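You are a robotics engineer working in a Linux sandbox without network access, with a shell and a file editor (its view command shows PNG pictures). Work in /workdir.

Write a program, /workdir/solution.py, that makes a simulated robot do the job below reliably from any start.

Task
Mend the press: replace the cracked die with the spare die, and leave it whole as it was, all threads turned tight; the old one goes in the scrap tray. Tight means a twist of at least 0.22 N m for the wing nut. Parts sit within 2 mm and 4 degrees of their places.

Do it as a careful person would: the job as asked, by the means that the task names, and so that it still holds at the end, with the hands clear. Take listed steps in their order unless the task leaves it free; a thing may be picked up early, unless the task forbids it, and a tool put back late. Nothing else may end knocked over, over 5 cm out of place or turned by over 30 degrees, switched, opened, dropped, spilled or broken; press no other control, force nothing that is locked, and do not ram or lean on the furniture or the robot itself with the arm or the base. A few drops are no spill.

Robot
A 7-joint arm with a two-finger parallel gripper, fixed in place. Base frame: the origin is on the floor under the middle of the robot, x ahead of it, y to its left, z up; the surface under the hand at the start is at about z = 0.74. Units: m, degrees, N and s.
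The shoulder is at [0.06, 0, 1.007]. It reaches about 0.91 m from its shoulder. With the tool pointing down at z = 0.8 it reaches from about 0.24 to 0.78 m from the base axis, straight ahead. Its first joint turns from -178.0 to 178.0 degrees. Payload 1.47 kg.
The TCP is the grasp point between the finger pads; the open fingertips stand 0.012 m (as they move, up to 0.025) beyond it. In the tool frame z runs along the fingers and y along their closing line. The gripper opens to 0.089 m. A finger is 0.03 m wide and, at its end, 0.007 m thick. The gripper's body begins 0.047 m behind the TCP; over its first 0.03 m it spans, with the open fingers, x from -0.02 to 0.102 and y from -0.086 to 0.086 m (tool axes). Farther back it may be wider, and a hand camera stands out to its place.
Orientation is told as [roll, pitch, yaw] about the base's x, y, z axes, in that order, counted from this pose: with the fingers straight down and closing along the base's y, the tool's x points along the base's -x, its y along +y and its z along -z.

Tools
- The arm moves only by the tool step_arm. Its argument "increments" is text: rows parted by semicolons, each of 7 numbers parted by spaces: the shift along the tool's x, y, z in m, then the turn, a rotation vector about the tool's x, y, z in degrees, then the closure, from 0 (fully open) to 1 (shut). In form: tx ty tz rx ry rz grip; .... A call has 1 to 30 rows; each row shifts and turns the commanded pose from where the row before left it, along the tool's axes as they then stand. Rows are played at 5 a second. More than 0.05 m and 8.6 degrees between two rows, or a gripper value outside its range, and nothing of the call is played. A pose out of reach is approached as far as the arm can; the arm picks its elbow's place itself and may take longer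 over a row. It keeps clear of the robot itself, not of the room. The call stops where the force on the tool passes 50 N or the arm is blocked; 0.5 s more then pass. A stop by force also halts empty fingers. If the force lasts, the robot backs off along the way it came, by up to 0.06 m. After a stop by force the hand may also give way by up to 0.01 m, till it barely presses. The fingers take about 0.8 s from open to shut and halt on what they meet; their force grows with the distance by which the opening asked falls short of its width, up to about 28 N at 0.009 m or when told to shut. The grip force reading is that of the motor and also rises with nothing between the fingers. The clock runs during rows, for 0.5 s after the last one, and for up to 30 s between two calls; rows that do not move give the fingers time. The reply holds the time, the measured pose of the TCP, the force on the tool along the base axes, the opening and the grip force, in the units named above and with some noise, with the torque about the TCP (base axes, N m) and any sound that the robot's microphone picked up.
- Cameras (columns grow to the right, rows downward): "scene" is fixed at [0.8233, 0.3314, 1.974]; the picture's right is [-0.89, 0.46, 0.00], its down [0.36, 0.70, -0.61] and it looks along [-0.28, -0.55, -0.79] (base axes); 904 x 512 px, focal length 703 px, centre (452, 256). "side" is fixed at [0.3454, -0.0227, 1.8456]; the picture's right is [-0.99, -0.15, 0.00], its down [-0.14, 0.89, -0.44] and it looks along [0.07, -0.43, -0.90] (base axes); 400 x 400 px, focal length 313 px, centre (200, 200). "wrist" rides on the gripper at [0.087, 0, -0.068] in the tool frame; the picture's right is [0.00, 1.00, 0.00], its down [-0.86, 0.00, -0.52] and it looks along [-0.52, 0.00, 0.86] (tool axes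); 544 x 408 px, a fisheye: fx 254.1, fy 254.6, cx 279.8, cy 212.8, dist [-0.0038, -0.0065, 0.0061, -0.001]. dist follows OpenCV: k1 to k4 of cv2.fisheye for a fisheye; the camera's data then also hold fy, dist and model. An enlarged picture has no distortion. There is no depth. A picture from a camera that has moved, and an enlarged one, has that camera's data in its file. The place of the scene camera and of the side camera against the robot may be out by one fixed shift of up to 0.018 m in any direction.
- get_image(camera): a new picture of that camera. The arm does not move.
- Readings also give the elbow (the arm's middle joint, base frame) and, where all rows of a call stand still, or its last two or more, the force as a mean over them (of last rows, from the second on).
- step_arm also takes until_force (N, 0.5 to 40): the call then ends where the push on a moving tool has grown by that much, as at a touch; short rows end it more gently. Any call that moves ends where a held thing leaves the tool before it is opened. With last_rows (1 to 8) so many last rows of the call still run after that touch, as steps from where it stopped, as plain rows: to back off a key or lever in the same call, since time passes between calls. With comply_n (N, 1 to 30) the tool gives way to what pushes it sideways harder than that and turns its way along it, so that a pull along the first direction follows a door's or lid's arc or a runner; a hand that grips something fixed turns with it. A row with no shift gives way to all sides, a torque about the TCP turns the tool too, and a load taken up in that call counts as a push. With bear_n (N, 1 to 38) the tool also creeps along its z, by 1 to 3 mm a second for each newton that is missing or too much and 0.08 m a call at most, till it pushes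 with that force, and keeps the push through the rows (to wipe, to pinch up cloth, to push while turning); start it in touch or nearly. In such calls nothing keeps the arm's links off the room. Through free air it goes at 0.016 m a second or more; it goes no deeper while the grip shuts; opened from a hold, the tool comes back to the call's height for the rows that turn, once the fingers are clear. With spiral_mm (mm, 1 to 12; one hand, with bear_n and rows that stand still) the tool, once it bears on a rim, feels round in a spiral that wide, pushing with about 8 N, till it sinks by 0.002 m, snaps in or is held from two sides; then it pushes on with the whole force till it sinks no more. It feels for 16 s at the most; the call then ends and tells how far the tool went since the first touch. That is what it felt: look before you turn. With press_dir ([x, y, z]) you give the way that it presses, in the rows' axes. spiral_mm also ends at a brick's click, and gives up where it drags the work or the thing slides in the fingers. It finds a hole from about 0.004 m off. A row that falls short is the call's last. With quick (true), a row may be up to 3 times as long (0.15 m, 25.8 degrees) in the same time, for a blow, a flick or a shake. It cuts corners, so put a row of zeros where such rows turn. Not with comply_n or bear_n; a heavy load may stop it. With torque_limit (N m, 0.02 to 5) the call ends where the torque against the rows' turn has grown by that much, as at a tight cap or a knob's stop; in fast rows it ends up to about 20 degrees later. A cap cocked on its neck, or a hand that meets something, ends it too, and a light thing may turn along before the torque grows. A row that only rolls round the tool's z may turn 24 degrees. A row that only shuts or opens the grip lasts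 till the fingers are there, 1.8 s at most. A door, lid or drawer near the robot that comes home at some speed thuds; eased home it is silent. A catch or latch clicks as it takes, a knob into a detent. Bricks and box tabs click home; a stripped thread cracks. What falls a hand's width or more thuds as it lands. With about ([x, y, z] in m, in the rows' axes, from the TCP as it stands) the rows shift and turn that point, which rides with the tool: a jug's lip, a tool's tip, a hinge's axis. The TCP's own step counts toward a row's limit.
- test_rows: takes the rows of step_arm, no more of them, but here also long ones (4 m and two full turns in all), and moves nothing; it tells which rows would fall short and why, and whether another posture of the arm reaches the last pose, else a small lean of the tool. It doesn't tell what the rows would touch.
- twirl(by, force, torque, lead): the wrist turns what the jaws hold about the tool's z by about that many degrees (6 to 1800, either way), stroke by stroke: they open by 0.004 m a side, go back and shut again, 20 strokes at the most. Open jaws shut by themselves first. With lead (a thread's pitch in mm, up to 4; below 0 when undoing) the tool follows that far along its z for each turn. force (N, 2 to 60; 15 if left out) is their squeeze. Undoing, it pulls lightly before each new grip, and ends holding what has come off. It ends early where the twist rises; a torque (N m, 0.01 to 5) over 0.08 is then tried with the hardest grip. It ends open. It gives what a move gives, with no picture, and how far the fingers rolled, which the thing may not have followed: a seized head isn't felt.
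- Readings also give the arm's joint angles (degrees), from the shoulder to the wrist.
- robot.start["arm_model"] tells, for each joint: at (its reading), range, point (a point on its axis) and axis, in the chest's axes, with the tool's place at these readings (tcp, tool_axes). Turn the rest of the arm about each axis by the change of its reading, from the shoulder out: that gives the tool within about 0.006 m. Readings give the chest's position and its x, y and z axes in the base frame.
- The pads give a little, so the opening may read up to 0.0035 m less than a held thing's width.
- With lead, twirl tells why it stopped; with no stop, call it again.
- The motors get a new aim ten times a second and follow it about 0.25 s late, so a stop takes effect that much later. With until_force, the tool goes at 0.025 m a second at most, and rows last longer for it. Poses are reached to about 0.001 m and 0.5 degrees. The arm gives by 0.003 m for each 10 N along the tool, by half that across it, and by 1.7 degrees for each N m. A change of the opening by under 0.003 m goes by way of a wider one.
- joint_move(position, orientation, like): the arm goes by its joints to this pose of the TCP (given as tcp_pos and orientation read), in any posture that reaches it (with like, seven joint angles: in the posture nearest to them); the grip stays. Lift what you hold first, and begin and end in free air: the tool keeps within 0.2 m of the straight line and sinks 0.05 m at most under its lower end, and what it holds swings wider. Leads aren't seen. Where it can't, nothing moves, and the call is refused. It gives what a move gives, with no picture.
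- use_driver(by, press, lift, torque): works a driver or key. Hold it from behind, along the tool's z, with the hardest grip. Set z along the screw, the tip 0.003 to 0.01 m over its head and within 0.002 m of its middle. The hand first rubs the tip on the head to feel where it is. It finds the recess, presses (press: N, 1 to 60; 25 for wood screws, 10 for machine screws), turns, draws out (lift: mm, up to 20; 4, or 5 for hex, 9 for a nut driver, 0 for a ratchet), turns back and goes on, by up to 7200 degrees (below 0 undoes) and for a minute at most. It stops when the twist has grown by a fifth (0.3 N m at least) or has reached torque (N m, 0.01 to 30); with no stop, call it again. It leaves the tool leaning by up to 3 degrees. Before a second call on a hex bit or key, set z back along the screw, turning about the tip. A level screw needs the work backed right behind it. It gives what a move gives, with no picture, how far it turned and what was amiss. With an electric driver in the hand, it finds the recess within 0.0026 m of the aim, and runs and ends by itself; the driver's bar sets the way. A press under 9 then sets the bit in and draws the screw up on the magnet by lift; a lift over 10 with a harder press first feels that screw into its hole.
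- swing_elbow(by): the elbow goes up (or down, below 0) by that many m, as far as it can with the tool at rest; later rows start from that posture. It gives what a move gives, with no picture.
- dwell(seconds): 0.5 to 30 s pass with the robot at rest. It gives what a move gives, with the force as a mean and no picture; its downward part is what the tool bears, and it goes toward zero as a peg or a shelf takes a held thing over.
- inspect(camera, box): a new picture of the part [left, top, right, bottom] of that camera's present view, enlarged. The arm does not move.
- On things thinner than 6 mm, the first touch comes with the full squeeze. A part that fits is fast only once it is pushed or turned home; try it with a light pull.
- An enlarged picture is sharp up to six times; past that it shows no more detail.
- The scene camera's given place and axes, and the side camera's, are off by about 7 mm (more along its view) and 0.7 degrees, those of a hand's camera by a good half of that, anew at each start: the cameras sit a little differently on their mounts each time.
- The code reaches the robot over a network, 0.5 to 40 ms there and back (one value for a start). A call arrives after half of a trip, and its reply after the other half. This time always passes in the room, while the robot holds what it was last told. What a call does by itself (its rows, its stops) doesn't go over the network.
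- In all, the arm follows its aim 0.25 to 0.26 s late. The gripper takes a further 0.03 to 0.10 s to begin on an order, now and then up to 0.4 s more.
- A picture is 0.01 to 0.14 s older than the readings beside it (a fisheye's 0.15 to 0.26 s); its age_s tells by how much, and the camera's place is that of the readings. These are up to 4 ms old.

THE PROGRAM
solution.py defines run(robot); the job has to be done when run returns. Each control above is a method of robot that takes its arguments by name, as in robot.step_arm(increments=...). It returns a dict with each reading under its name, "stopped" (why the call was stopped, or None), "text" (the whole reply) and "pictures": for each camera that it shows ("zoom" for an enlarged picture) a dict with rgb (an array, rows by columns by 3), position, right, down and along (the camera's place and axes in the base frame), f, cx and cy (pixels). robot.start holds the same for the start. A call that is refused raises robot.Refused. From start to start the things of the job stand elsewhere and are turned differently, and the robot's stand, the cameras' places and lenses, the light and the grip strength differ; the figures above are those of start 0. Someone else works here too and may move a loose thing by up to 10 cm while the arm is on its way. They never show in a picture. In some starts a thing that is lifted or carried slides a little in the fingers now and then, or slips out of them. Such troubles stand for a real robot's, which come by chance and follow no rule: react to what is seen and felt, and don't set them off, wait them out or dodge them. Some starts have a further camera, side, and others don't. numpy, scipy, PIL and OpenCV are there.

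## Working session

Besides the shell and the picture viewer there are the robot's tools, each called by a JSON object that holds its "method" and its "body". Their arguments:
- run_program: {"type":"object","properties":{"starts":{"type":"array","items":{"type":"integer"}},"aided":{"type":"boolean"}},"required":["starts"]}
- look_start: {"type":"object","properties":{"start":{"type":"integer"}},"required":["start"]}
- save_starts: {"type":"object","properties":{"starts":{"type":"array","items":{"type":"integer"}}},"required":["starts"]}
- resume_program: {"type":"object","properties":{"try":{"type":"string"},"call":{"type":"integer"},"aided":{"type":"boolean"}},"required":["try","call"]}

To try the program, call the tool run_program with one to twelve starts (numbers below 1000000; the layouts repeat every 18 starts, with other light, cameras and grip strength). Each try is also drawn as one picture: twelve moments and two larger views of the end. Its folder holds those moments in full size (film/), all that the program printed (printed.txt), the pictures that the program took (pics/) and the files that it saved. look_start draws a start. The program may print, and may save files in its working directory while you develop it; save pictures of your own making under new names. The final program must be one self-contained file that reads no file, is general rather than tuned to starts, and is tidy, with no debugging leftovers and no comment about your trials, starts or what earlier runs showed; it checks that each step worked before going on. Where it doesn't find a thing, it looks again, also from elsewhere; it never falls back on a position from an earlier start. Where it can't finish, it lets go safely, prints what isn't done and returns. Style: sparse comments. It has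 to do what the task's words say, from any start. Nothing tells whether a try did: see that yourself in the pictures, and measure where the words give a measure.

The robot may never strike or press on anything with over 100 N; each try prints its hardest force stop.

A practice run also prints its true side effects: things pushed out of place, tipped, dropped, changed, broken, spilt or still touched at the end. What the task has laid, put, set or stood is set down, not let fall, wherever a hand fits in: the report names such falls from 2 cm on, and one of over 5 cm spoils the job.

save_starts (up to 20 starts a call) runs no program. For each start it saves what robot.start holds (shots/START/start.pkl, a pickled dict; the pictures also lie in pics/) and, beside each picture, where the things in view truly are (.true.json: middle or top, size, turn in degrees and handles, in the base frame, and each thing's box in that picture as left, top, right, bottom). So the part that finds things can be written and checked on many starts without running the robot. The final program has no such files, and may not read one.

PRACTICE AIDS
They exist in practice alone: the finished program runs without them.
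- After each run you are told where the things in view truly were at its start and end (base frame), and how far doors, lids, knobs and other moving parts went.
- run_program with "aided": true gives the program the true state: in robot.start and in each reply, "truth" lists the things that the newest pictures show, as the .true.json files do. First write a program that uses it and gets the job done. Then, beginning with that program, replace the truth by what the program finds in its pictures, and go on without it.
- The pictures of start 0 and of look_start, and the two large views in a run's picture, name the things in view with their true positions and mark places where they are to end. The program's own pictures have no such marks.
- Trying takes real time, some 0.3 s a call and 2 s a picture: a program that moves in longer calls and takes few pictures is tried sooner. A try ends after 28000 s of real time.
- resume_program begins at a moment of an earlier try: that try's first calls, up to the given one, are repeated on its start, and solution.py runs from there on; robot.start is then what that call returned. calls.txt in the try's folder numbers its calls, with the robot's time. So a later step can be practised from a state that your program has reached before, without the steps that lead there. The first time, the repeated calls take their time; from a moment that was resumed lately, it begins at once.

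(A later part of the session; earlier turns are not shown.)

{"method": "run_program", "body": {"starts": [286,287,288,289,290,291,292,293,294,295,296,297], "aided": false}}

```text
start 286: the program ran to its end; ended at 932 s after 620 calls; force stops 0; side effects: none; picture: runs/043_start286/film.png
truly, at the start (base frame, m): spare die middle [0.438, -0.119, 0.751], turned 55.0 degrees; brass barrel middle [0.438, -0.375, 0.862], turned -135.0 degrees; press bridge middle [0.438, -0.375, 0.936], turned -135.0 degrees; wing nut middle [0.481, -0.332, 0.929], turned -135.0 degrees; wing nut middle [0.396, -0.417, 0.929], turned -135.0 degrees; scrap tray top [0.279, -0.527, 0.744], turned -135.0 degrees; press stand middle [0.438, -0.375, 0.836], turned -135.0 degrees; scrap tray middle [0.279, -0.527, 0.755], turned -135.0 degrees
truly, at the end (base frame, m): spare die middle [0.438, -0.373, 0.815], turned -75.0 degrees; brass barrel middle [0.438, -0.373, 0.862], turned -137.0 degrees; press bridge middle [0.438, -0.373, 0.936], turned -136.0 degrees; wing nut middle [0.481, -0.332, 0.929], turned -177.0 degrees; wing nut middle [0.395, -0.416, 0.929], turned 179.0 degrees; cracked die middle [0.278, -0.527, 0.755], turned 180.0 degrees; scrap tray top [0.279, -0.527, 0.744], turned -135.0 degrees; press stand middle [0.438, -0.374, 0.836], turned -136.0 degrees; scrap tray middle [0.279, -0.527, 0.755], turned -135.0 degrees
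The press is mended.

start 287: the program ran to its end; ended at 938 s after 634 calls; force stops 0; side effects: none; picture: runs/043_start287/film.png
truly, at the start (base frame, m): spare die middle [0.282, -0.371, 0.751], turned 62.0 degrees; brass barrel middle [0.332, -0.552, 0.862], turned -135.0 degrees; press bridge middle [0.332, -0.552, 0.936], turned -135.0 degrees; wing nut middle [0.375, -0.509, 0.929], turned -135.0 degrees; wing nut middle [0.29, -0.594, 0.929], turned -135.0 degrees; scrap tray top [0.173, -0.704, 0.744], turned -135.0 degrees; press stand middle [0.332, -0.552, 0.836], turned -135.0 degrees
truly, at the end (base frame, m): spare die middle [0.33, -0.551, 0.815], turned 45.0 degrees; brass barrel middle [0.33, -0.551, 0.862], turned -135.0 degrees; press bridge middle [0.33, -0.55, 0.936], turned -135.0 degrees; wing nut middle [0.373, -0.509, 0.929], turned -180.0 degrees; wing nut middle [0.288, -0.593, 0.929], turned -170.0 degrees; cracked die middle [0.173, -0.704, 0.755], turned -90.0 degrees; scrap tray top [0.173, -0.704, 0.744], turned -135.0 degrees; press stand middle [0.331, -0.551, 0.836], turned -135.0 degrees; scrap tray middle [0.173, -0.704, 0.755], turned -135.0 degrees
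The press is mended.

start 288: the program ran to its end; ended at 961 s after 626 calls; force stops 0; side effects: none; picture: runs/043_start288/film.png
truly, at the start (base frame, m): spare die middle [0.519, -0.54, 0.751], turned -83.0 degrees; brass barrel middle [0.332, -0.481, 0.862], turned -135.0 degrees; press bridge middle [0.332, -0.481, 0.936], turned -135.0 degrees; wing nut middle [0.375, -0.438, 0.929], turned -135.0 degrees; wing nut middle [0.29, -0.523, 0.929], turned -135.0 degrees; scrap tray top [0.173, -0.633, 0.744], turned -135.0 degrees; press stand middle [0.332, -0.481, 0.836], turned -135.0 degrees
truly, at the end (base frame, m): spare die middle [0.331, -0.48, 0.815], turned -76.0 degrees; brass barrel middle [0.331, -0.481, 0.862], turned -135.0 degrees; press bridge middle [0.331, -0.48, 0.936], turned -135.0 degrees; wing nut middle [0.374, -0.438, 0.929], turned -176.0 degrees; wing nut middle [0.289, -0.522, 0.929], turned -172.0 degrees; cracked die middle [0.174, -0.634, 0.755], turned -90.0 degrees; scrap tray top [0.173, -0.633, 0.744], turned -135.0 degrees; press stand middle [0.331, -0.48, 0.836], turned -135.0 degrees; scrap tray middle [0.173, -0.633, 0.755], turned -135.0 degrees
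The press is mended.

start 289: the program ran to its end; ended at 1319 s after 790 calls; force stops 0; side effects: none; picture: runs/043_start289/film.png
truly, at the start (base frame, m): spare die middle [0.618, -0.457, 0.751], turned 43.0 degrees; brass barrel middle [0.438, -0.516, 0.862], turned -135.0 degrees; press bridge middle [0.438, -0.516, 0.936], turned -135.0 degrees; wing nut middle [0.481, -0.474, 0.929], turned -135.0 degrees; wing nut middle [0.396, -0.559, 0.929], turned -135.0 degrees; scrap tray top [0.279, -0.668, 0.744], turned -135.0 degrees
truly, at the end (base frame, m): spare die middle [0.437, -0.515, 0.815], turned 104.0 degrees; brass barrel middle [0.436, -0.515, 0.862], turned -134.0 degrees; press bridge middle [0.437, -0.514, 0.936], turned -135.0 degrees; wing nut middle [0.479, -0.472, 0.929], turned -180.0 degrees; wing nut middle [0.395, -0.557, 0.929], turned -170.0 degrees; cracked die middle [0.278, -0.669, 0.755], turned -90.0 degrees; scrap tray top [0.279, -0.668, 0.744], turned -135.0 degrees; press stand middle [0.437, -0.515, 0.836], turned -135.0 degrees; scrap tray middle [0.279, -0.668, 0.755], turned -135.0 degrees
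Setback: stopped in row 4: the held thing left the tool
Setback: the spare die is not where it should be
Setback: stopped in row 10: the held thing left the tool
Setback: stopped in row 14: the held thing left the tool
Setback: stopped in row 5: the held thing left the tool
The press is mended.

start 290: the program ran to its end; ended at 900 s after 595 calls; force stops 0; side effects: none; picture: runs/043_start290/film.png
truly, at the start (base frame, m): spare die middle [0.487, -0.262, 0.751], turned 121.0 degrees; brass barrel middle [0.403, -0.41, 0.862], turned -135.0 degrees; press bridge middle [0.403, -0.41, 0.936], turned -135.0 degrees; wing nut middle [0.445, -0.368, 0.929], turned -135.0 degrees; wing nut middle [0.361, -0.453, 0.929], turned -135.0 degrees; scrap tray top [0.244, -0.562, 0.744], turned -135.0 degrees
truly, at the end (base frame, m): spare die middle [0.402, -0.41, 0.815], turned 105.0 degrees; brass barrel middle [0.402, -0.41, 0.862], turned -134.0 degrees; press bridge middle [0.402, -0.41, 0.936], turned -135.0 degrees; wing nut middle [0.444, -0.367, 0.929], turned 4.0 degrees; wing nut middle [0.359, -0.452, 0.929], turned -173.0 degrees; cracked die middle [0.244, -0.563, 0.755], turned -90.0 degrees; scrap tray top [0.244, -0.562, 0.744], turned -135.0 degrees; press stand middle [0.402, -0.409, 0.836], turned -135.0 degrees; scrap tray middle [0.244, -0.562, 0.755], turned -135.0 degrees
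The press is mended.

start 291: the program ran to its end; ended at 970 s after 643 calls; force stops 0; side effects: none; picture: runs/043_start291/film.png
truly, at the start (base frame, m): spare die middle [0.467, -0.307, 0.751], turned 22.0 degrees; brass barrel middle [0.474, -0.481, 0.862], turned -135.0 degrees; press bridge middle [0.474, -0.481, 0.936], turned -135.0 degrees; wing nut middle [0.516, -0.438, 0.929], turned -135.0 degrees; wing nut middle [0.431, -0.523, 0.929], turned -135.0 degrees; scrap tray top [0.315, -0.633, 0.744], turned -135.0 degrees
truly, at the end (base frame, m): spare die middle [0.472, -0.479, 0.815], turned -15.0 degrees; brass barrel middle [0.472, -0.479, 0.862], turned -136.0 degrees; press bridge middle [0.472, -0.479, 0.936], turned -136.0 degrees; wing nut middle [0.515, -0.437, 0.929], turned 6.0 degrees; wing nut middle [0.429, -0.521, 0.929], turned -176.0 degrees; cracked die middle [0.314, -0.634, 0.755], turned -90.0 degrees; scrap tray top [0.315, -0.633, 0.744], turned -135.0 degrees; press stand middle [0.472, -0.479, 0.836], turned -136.0 degrees; scrap tray middle [0.315, -0.633, 0.755], turned -135.0 degrees
Setback: stopped in row 9: the held thing left the tool
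The press is mended.

start 292: the program ran to its end; ended at 977 s after 638 calls; force stops 0; side effects: none; picture: runs/043_start292/film.png
truly, at the start (base frame, m): spare die middle [0.51, -0.311, 0.751], turned -116.0 degrees; brass barrel middle [0.368, -0.446, 0.862], turned -135.0 degrees; press bridge middle [0.368, -0.446, 0.936], turned -135.0 degrees; wing nut middle [0.41, -0.403, 0.929], turned -135.0 degrees; wing nut middle [0.325, -0.488, 0.929], turned -135.0 degrees; scrap tray top [0.208, -0.598, 0.744], turned -135.0 degrees
truly, at the end (base frame, m): spare die middle [0.366, -0.445, 0.815], turned 165.0 degrees; brass barrel middle [0.366, -0.445, 0.862], turned -135.0 degrees; press bridge middle [0.366, -0.445, 0.936], turned -135.0 degrees; wing nut middle [0.409, -0.402, 0.929], turned -179.0 degrees; wing nut middle [0.324, -0.487, 0.929], turned -172.0 degrees; cracked die middle [0.208, -0.598, 0.755], turned -90.0 degrees; scrap tray top [0.208, -0.598, 0.744], turned -135.0 degrees; press stand middle [0.367, -0.445, 0.836], turned -135.0 degrees; scrap tray middle [0.208, -0.598, 0.755], turned -135.0 degrees
Setback: the bridge is not where it should be
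The press is mended.

start 293: the program ran to its end; ended at 952 s after 624 calls; force stops 0; side effects: none; picture: runs/043_start293/film.png
truly, at the start (base frame, m): spare die middle [0.692, -0.288, 0.751], turned 108.0 degrees; brass barrel middle [0.474, -0.41, 0.862], turned -135.0 degrees; press bridge middle [0.474, -0.41, 0.936], turned -135.0 degrees; wing nut middle [0.516, -0.368, 0.929], turned -135.0 degrees; wing nut middle [0.431, -0.453, 0.929], turned -135.0 degrees; scrap tray top [0.315, -0.562, 0.744], turned -135.0 degrees
truly, at the end (base frame, m): spare die middle [0.472, -0.409, 0.815], turned 45.0 degrees; brass barrel middle [0.472, -0.409, 0.862], turned -135.0 degrees; press bridge middle [0.472, -0.408, 0.936], turned -135.0 degrees; wing nut middle [0.515, -0.366, 0.929], turned 2.0 degrees; wing nut middle [0.43, -0.451, 0.929], turned -171.0 degrees; cracked die middle [0.315, -0.562, 0.755], turned 180.0 degrees; scrap tray top [0.315, -0.562, 0.744], turned -135.0 degrees; press stand middle [0.472, -0.409, 0.836], turned -135.0 degrees; scrap tray middle [0.315, -0.562, 0.755], turned -135.0 degrees
The press is mended.

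start 294: the program ran to its end; ended at 1136 s after 736 calls; force stops 0; side effects: none; picture: runs/043_start294/film.png
truly, at the start (base frame, m): spare die middle [0.493, -0.294, 0.751], turned 43.0 degrees; brass barrel middle [0.368, -0.446, 0.862], turned -135.0 degrees; press bridge middle [0.368, -0.446, 0.936], turned -135.0 degrees; wing nut middle [0.41, -0.403, 0.929], turned -135.0 degrees; wing nut middle [0.325, -0.488, 0.929], turned -135.0 degrees; scrap tray top [0.208, -0.598, 0.744], turned -135.0 degrees; scrap tray middle [0.208, -0.598, 0.755], turned -135.0 degrees
truly, at the end (base frame, m): spare die middle [0.366, -0.446, 0.815], turned 44.0 degrees; brass barrel middle [0.366, -0.446, 0.862], turned -128.0 degrees; press bridge middle [0.366, -0.446, 0.936], turned -136.0 degrees; wing nut middle [0.409, -0.404, 0.929], turned -180.0 degrees; wing nut middle [0.323, -0.488, 0.929], turned -172.0 degrees; cracked die middle [0.208, -0.598, 0.755], turned -90.0 degrees; scrap tray top [0.208, -0.598, 0.744], turned -135.0 degrees; press stand middle [0.366, -0.446, 0.836], turned -136.0 degrees; scrap tray middle [0.208, -0.598, 0.755], turned -135.0 degrees
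Setback: stopped in row 3: the held thing left the tool
Setback: stopped in row 7: the held thing left the tool
The press is mended.

start 295: the program ran to its end; ended at 960 s after 617 calls; force stops 0; side effects: none; picture: runs/043_start295/film.png
truly, at the start (base frame, m): spare die middle [0.442, 0.239, 0.751], turned -84.0 degrees; brass barrel middle [0.525, 0.045, 0.862], turned -90.0 degrees; press bridge middle [0.525, 0.045, 0.936], turned -90.0 degrees; wing nut middle [0.525, 0.105, 0.929], turned -90.0 degrees; wing nut middle [0.525, -0.015, 0.929], turned -90.0 degrees; scrap tray top [0.52, -0.175, 0.744], turned -90.0 degrees
truly, at the end (base frame, m): spare die middle [0.524, 0.045, 0.815], turned -90.0 degrees; brass barrel middle [0.524, 0.045, 0.862], turned -91.0 degrees; press bridge middle [0.524, 0.046, 0.936], turned -90.0 degrees; wing nut middle [0.524, 0.105, 0.929], turned -133.0 degrees; wing nut middle [0.524, -0.015, 0.929], turned -131.0 degrees; cracked die middle [0.52, -0.175, 0.755], turned 180.0 degrees; scrap tray top [0.52, -0.175, 0.744], turned -90.0 degrees; press stand middle [0.524, 0.045, 0.836], turned -90.0 degrees; scrap tray middle [0.52, -0.175, 0.755], turned -90.0 degrees
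The press is mended.

start 296: the program ran to its end; ended at 932 s after 623 calls; force stops 0; side effects: none; picture: runs/043_start296/film.png
truly, at the start (base frame, m): spare die middle [0.403, -0.351, 0.751], turned 33.0 degrees; brass barrel middle [0.332, -0.481, 0.862], turned -135.0 degrees; press bridge middle [0.332, -0.481, 0.936], turned -135.0 degrees; wing nut middle [0.375, -0.438, 0.929], turned -135.0 degrees; wing nut middle [0.29, -0.523, 0.929], turned -135.0 degrees; scrap tray top [0.173, -0.633, 0.744], turned -135.0 degrees; press stand middle [0.332, -0.481, 0.836], turned -135.0 degrees
truly, at the end (base frame, m): spare die middle [0.331, -0.48, 0.815], turned -75.0 degrees; brass barrel middle [0.331, -0.48, 0.862], turned -135.0 degrees; press bridge middle [0.331, -0.479, 0.936], turned -135.0 degrees; wing nut middle [0.374, -0.437, 0.929], turned 180.0 degrees; wing nut middle [0.288, -0.522, 0.929], turned -174.0 degrees; cracked die middle [0.173, -0.633, 0.755], turned -90.0 degrees; scrap tray top [0.173, -0.633, 0.744], turned -135.0 degrees; press stand middle [0.331, -0.48, 0.836], turned -135.0 degrees; scrap tray middle [0.173, -0.633, 0.755], turned -135.0 degrees
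The press is mended.

start 297: the program ran to its end; ended at 929 s after 607 calls; force stops 0; side effects: none; picture: runs/043_start297/film.png
truly, at the start (base frame, m): spare die middle [0.432, -0.158, 0.751], turned -45.0 degrees; brass barrel middle [0.403, -0.41, 0.862], turned -135.0 degrees; press bridge middle [0.403, -0.41, 0.936], turned -135.0 degrees; wing nut middle [0.445, -0.368, 0.929], turned -135.0 degrees; wing nut middle [0.361, -0.453, 0.929], turned -135.0 degrees; scrap tray top [0.244, -0.562, 0.744], turned -135.0 degrees; press stand middle [0.403, -0.41, 0.836], turned -135.0 degrees; scrap tray middle [0.244, -0.562, 0.755], turned -135.0 degrees
truly, at the end (base frame, m): spare die middle [0.401, -0.409, 0.815], turned -75.0 degrees; brass barrel middle [0.401, -0.409, 0.862], turned -135.0 degrees; press bridge middle [0.402, -0.408, 0.936], turned -135.0 degrees; wing nut middle [0.444, -0.366, 0.929], turned 4.0 degrees; wing nut middle [0.36, -0.451, 0.929], turned -171.0 degrees; cracked die middle [0.245, -0.562, 0.755], turned -90.0 degrees; scrap tray top [0.244, -0.562, 0.744], turned -135.0 degrees; press stand middle [0.402, -0.409, 0.836], turned -135.0 degrees; scrap tray middle [0.244, -0.562, 0.755], turned -135.0 degrees
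The press is mended.
```

```bash
cd /workdir
cmp solution.py dev/cand_043.py && echo same; ls runs/043_start289; ls runs/043_start289/film; tail -25 runs/043_start289/calls.txt | cut -c1-260; cat dev/falls.py | head -40
```

```text
same
calls.txt
film
film.png
pics
printed.txt
solution.py
00_0s.png
01_43s.png
02_96s.png
03_142s.png
04_200s.png
05_278s.png
06_434s.png
07_659s.png
08_819s.png
09_959s.png
10_1184s.png
11_1319s.png
766 1292.7 s dwell
767 1293.7 s dwell
768 1294.7 s dwell
769 1296.0 s step_arm
770 1297.4 s step_arm
771 1298.4 s dwell
772 1299.4 s dwell
773 1300.4 s dwell
774 1301.4 s dwell
775 1302.3 s step_arm
776 1303.2 s step_arm
777 1304.6 s joint_move
778 1305.7 s step_arm
779 1305.7 s inspect
780 1306.7 s step_arm
781 1308.6 s step_arm
782 1309.9 s step_arm
783 1310.6 s step_arm
784 1311.6 s dwell
785 1312.6 s dwell
786 1313.6 s dwell
787 1314.6 s dwell
788 1315.7 s step_arm
789 1317.0 s step_arm
790 1318.5 s step_arm
# where slipped parts came to rest
import re,glob,numpy as np
for f in sorted(glob.glob('/workdir/runs/0[23]*/log.txt')):
    L=open(f).read().split('\n'); last=prev=None; pend=None
    for l in L:
        g=re.search(r'\. (\S+) (\d+) (\{.*?\})? ?\[(.*?)\] \[(.*?)\] F',l)
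        if g: prev,last=last,(g.group(1),np.array(g.group(4).split(','),float))
        if 'TROUBLE' in l and ('left the tool' in l or 'slipped' in l) and last: pend=(last,prev,' '.join(l.split('<')[-1].split()[1:4]))
        g=re.search(r'\] find (.*?) \[(.*?)\] yaw \S+ tilt (\S+)',l)
        if g and pend:
            p=np.array(g.group(2).split(),float)/1000; (k,a),(k0,b),w=pend; pend=None
            u=(a-b)[:2]; t=np.clip((p[:2]-b[:2])@u/max(u@u,1e-9),0,1); d=np.linalg.norm(p[:2]-b[:2]-t*u)
            print(f.split('/')[-2].replace('_start',':'),g.group(1)[:8].ljust(8),k,f'z {b[2]-.74:.2f}>{a[2]-.74:.2f} off {d*100:.0f}cm h {p[2]-.74:.3f} tilt {float(g.group(3)):.0f}',w)
```

View /workdir/runs/043_start289/film.png

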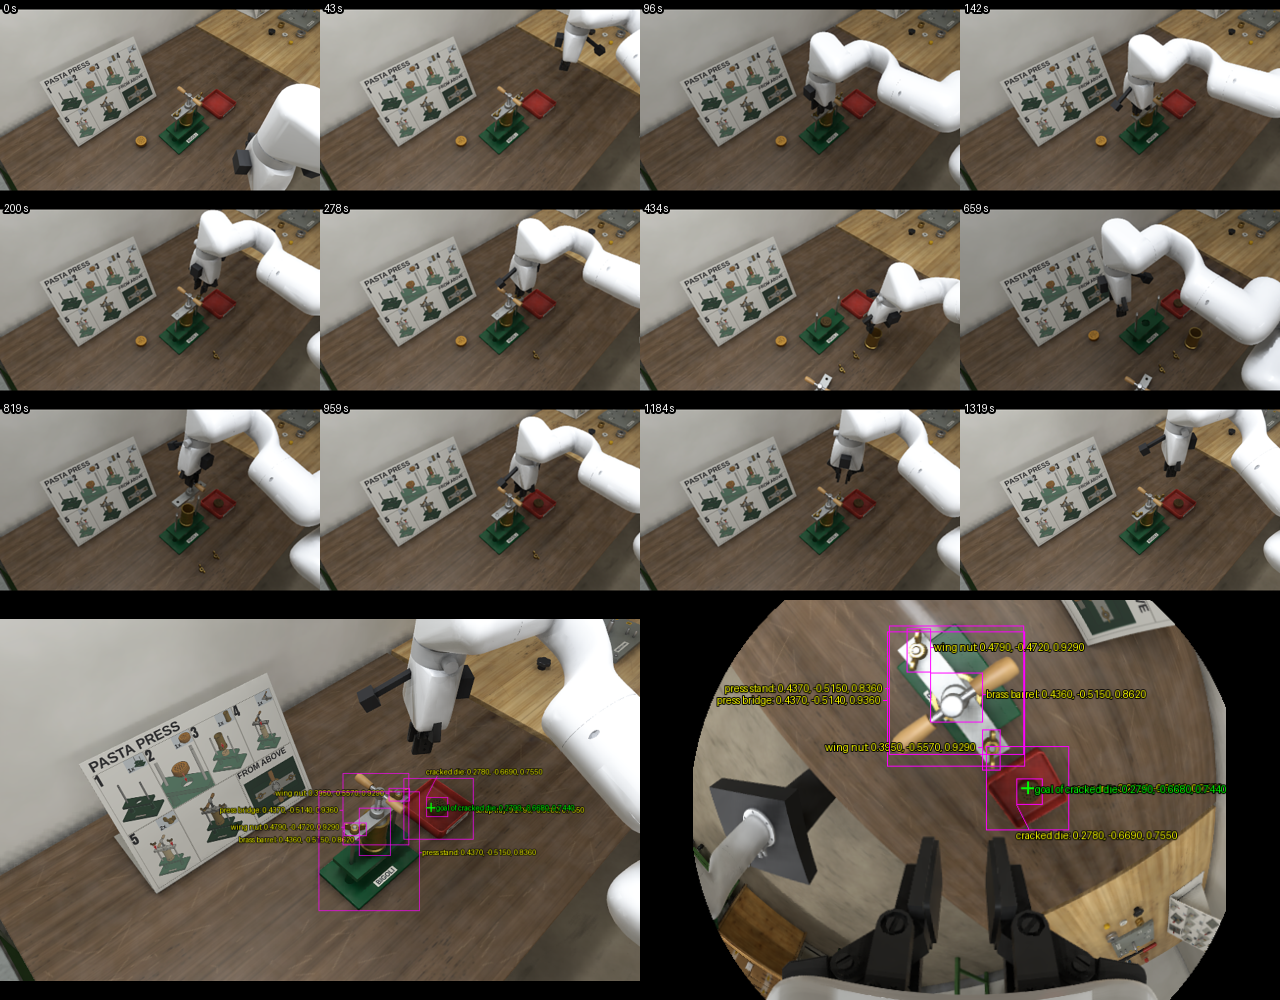

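```bash
cd /workdir; python3 - <<'E'
import cv2,glob,numpy as np
ims=[]
for s in range(286,298):
    im=cv2.imread(f'runs/043_start{s}/film.png'); h,w=im.shape[:2]
    c=cv2.resize(im[600:,640:],(520,325),interpolation=cv2.INTER_AREA); cv2.putText(c,str(s),(5,20),0,0.7,(0,255,255),2); ims.append(c)
cv2.imwrite('/tmp/ends.png',np.vstack([np.hstack(ims[i:i+3]) for i in range(0,12,3)]))
E
cat dev/drift.py; for s in 250 251 252 253; do python3 dev/drift.py 035_start$s 2>&1 | cut -c1-400 | tail -30; done; cat dev/x_after.py
```

```text
# drift.py RUN... : true stand position at each picture, by step
import sys,pickle,re,numpy as np
for run in sys.argv[1:]:
    steps=[(int(m.group(1)),m.group(2)[:3]+':'+m.group(3)[:3]) for l in open(f'/workdir/runs/{run}/log.txt') if (m:=re.match(r'\[(\d+) \d+\] ===== \d+ (\S+) (.*)',l))]
    S=[(int(m.group(1)),np.array(m.group(2).split(),float)) for l in open(f'/workdir/runs/{run}/log.txt') if (m:=re.match(r'\[(\d+) \d+\] (?:sight press True|calibrate True) \[(.*?)\]',l))]
    T=[]
    with open(f'/workdir/runs/{run}/views.pkl','rb') as f:
        while True:
            try: d=pickle.load(f)
            except EOFError: break
            t=[x for x in d['truth'] if x['name']=='press stand' and 'centre' in x]
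            if t: T.append((d['call'],np.array(t[0]['centre'][:2])*1000))
    out=[]; last=T[0][1]; 
    for c,p in T:
        if np.abs(p-last).max()>0.5: out.append(f"{[n for k,n in steps if k<c][-1]}@{c}{(p-T[0][1]).round().astype(int).tolist()}"); last=p
    print(run[-3:],' '.join(out).replace(', ',','))
250 cle:sec@107[0,1] cle:fir@184[0,0] cle:cra@247[0,1] put:sec@397[-1,1]
251 cle:sec@110[0,1] put:sec@505[-1,1] tig:sec@578[-1,2]
252 put:sec@417[-1,0]
253 put:sec@416[-1,0] tig:sec@490[-1,1]
def after(job):
    arm = job.arm
    arm.rest(30)
    for nut in job.nuts:
        if nut not in job.mounted: continue
        idle = job.twist(); job.grip(nut, plain=True); out = []
        for _ in range(4):
            job.turn(3, pace=8); out.append(round(arm.reply['moment'][2] - idle, 2))
        job.turn(-9, pace=8)
        job.release(); log('FORWARD', nut.name, out); print('fwd', *out)
```

View /tmp/ends.png

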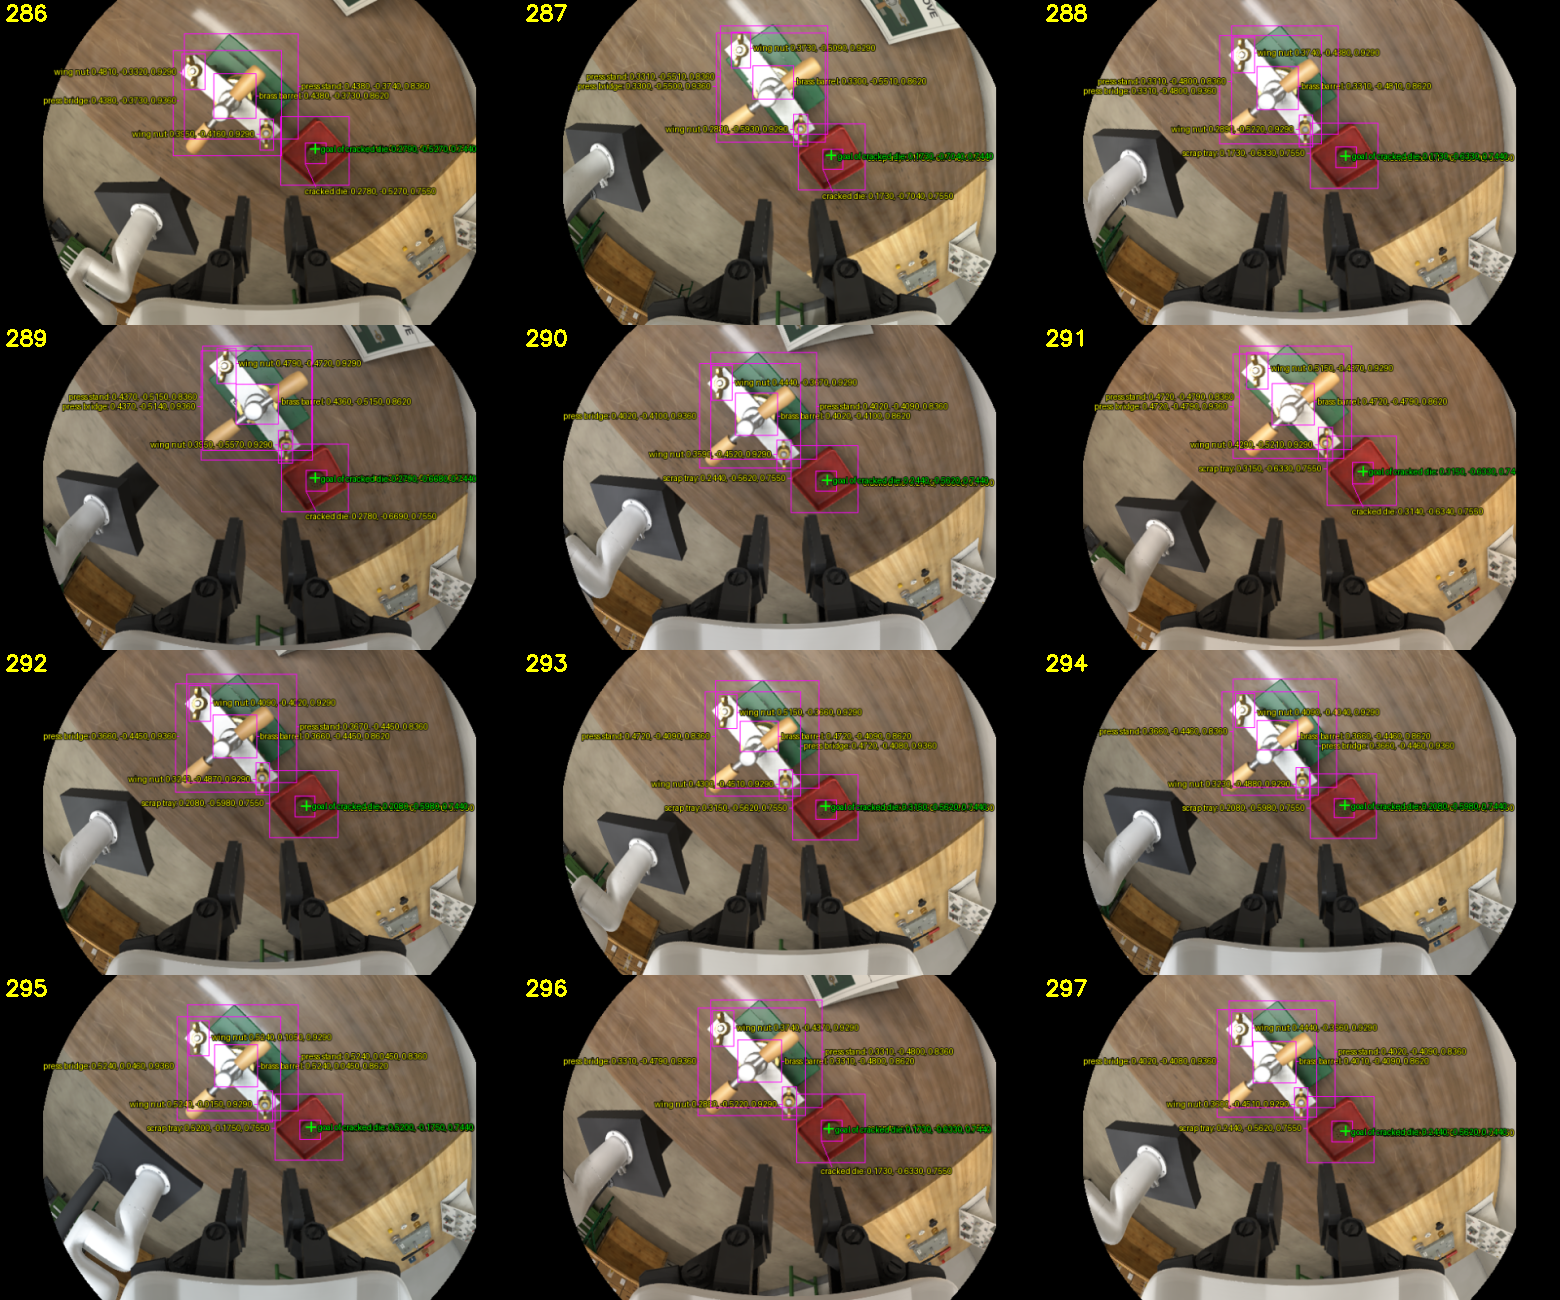

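```bash
cd /workdir; python3 dev/drift.py 035_start25{4,5,6,7,8,9} 035_start26{0,1} 037_start262 037_start263; grep "=====" runs/037_start263/log.txt | cut -c1-60; grep -m3 "calibrate\|find_press" runs/037_start263/log.txt | cut -c1-200
```

```text
254 cle:fir@189[-1,0] put:sec@401[-1,1]
255 tig:sec@525[-1,1]
256 cle:sec@109[-1,1] put:sec@446[-2,1] tig:sec@521[-2,2]
257 tig:sec@518[0,1] tig:sec@624[0,0] tig:fir@648[0,1]
258 cle:fir@185[-1,0]
259 tig:sec@460[-1,0]
260 cle:sec@109[0,1] cle:fir@184[-1,1]
261 tig:fir@506[0,1]
262 cle:fir@191[-1,0] tig:fir@545[-1,1]
263 
[0 0] ===== 0 find_press press
[20 27] ===== 1 find scrap tray
[31 40] ===== 2 find spare die
[41 57] ===== 3 clear_away second wing nut
[116 192] ===== 4 clear_away first wing nut
[191 326] ===== 5 clear_away bridge
[210 353] ===== 6 clear_away barrel
[231 383] ===== 7 clear_away cracked die
[258 422] ===== 8 put_on spare die
[278 456] ===== 9 put_on barrel
[297 488] ===== 10 put_on bridge
[320 519] ===== 11 put_on first wing nut
[390 642] ===== 12 put_on second wing nut
[461 766] ===== 13 tighten second wing nut
[481 786] ===== 14 tighten first wing nut
[502 806] ===== 15 tighten second wing nut
[526 832] ===== 16 tighten first wing nut
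[558 870] ===== 17 tighten second wing nut
[582 894] ===== 18 tighten first wing nut
[0 0] ===== 0 find_press press
[20 27] calibrate True [ 438.25 -516.3   835.5 ] yaw 44.9 tilt 0.0 | err [ 0.25 -0.3  -0.5 ] yaw -0.1 truetilt 0 mount [ 2.72  1.88 -0.33] [-0.59 -0.17 -0.18] (1.2s) [0.65 0.73]
```

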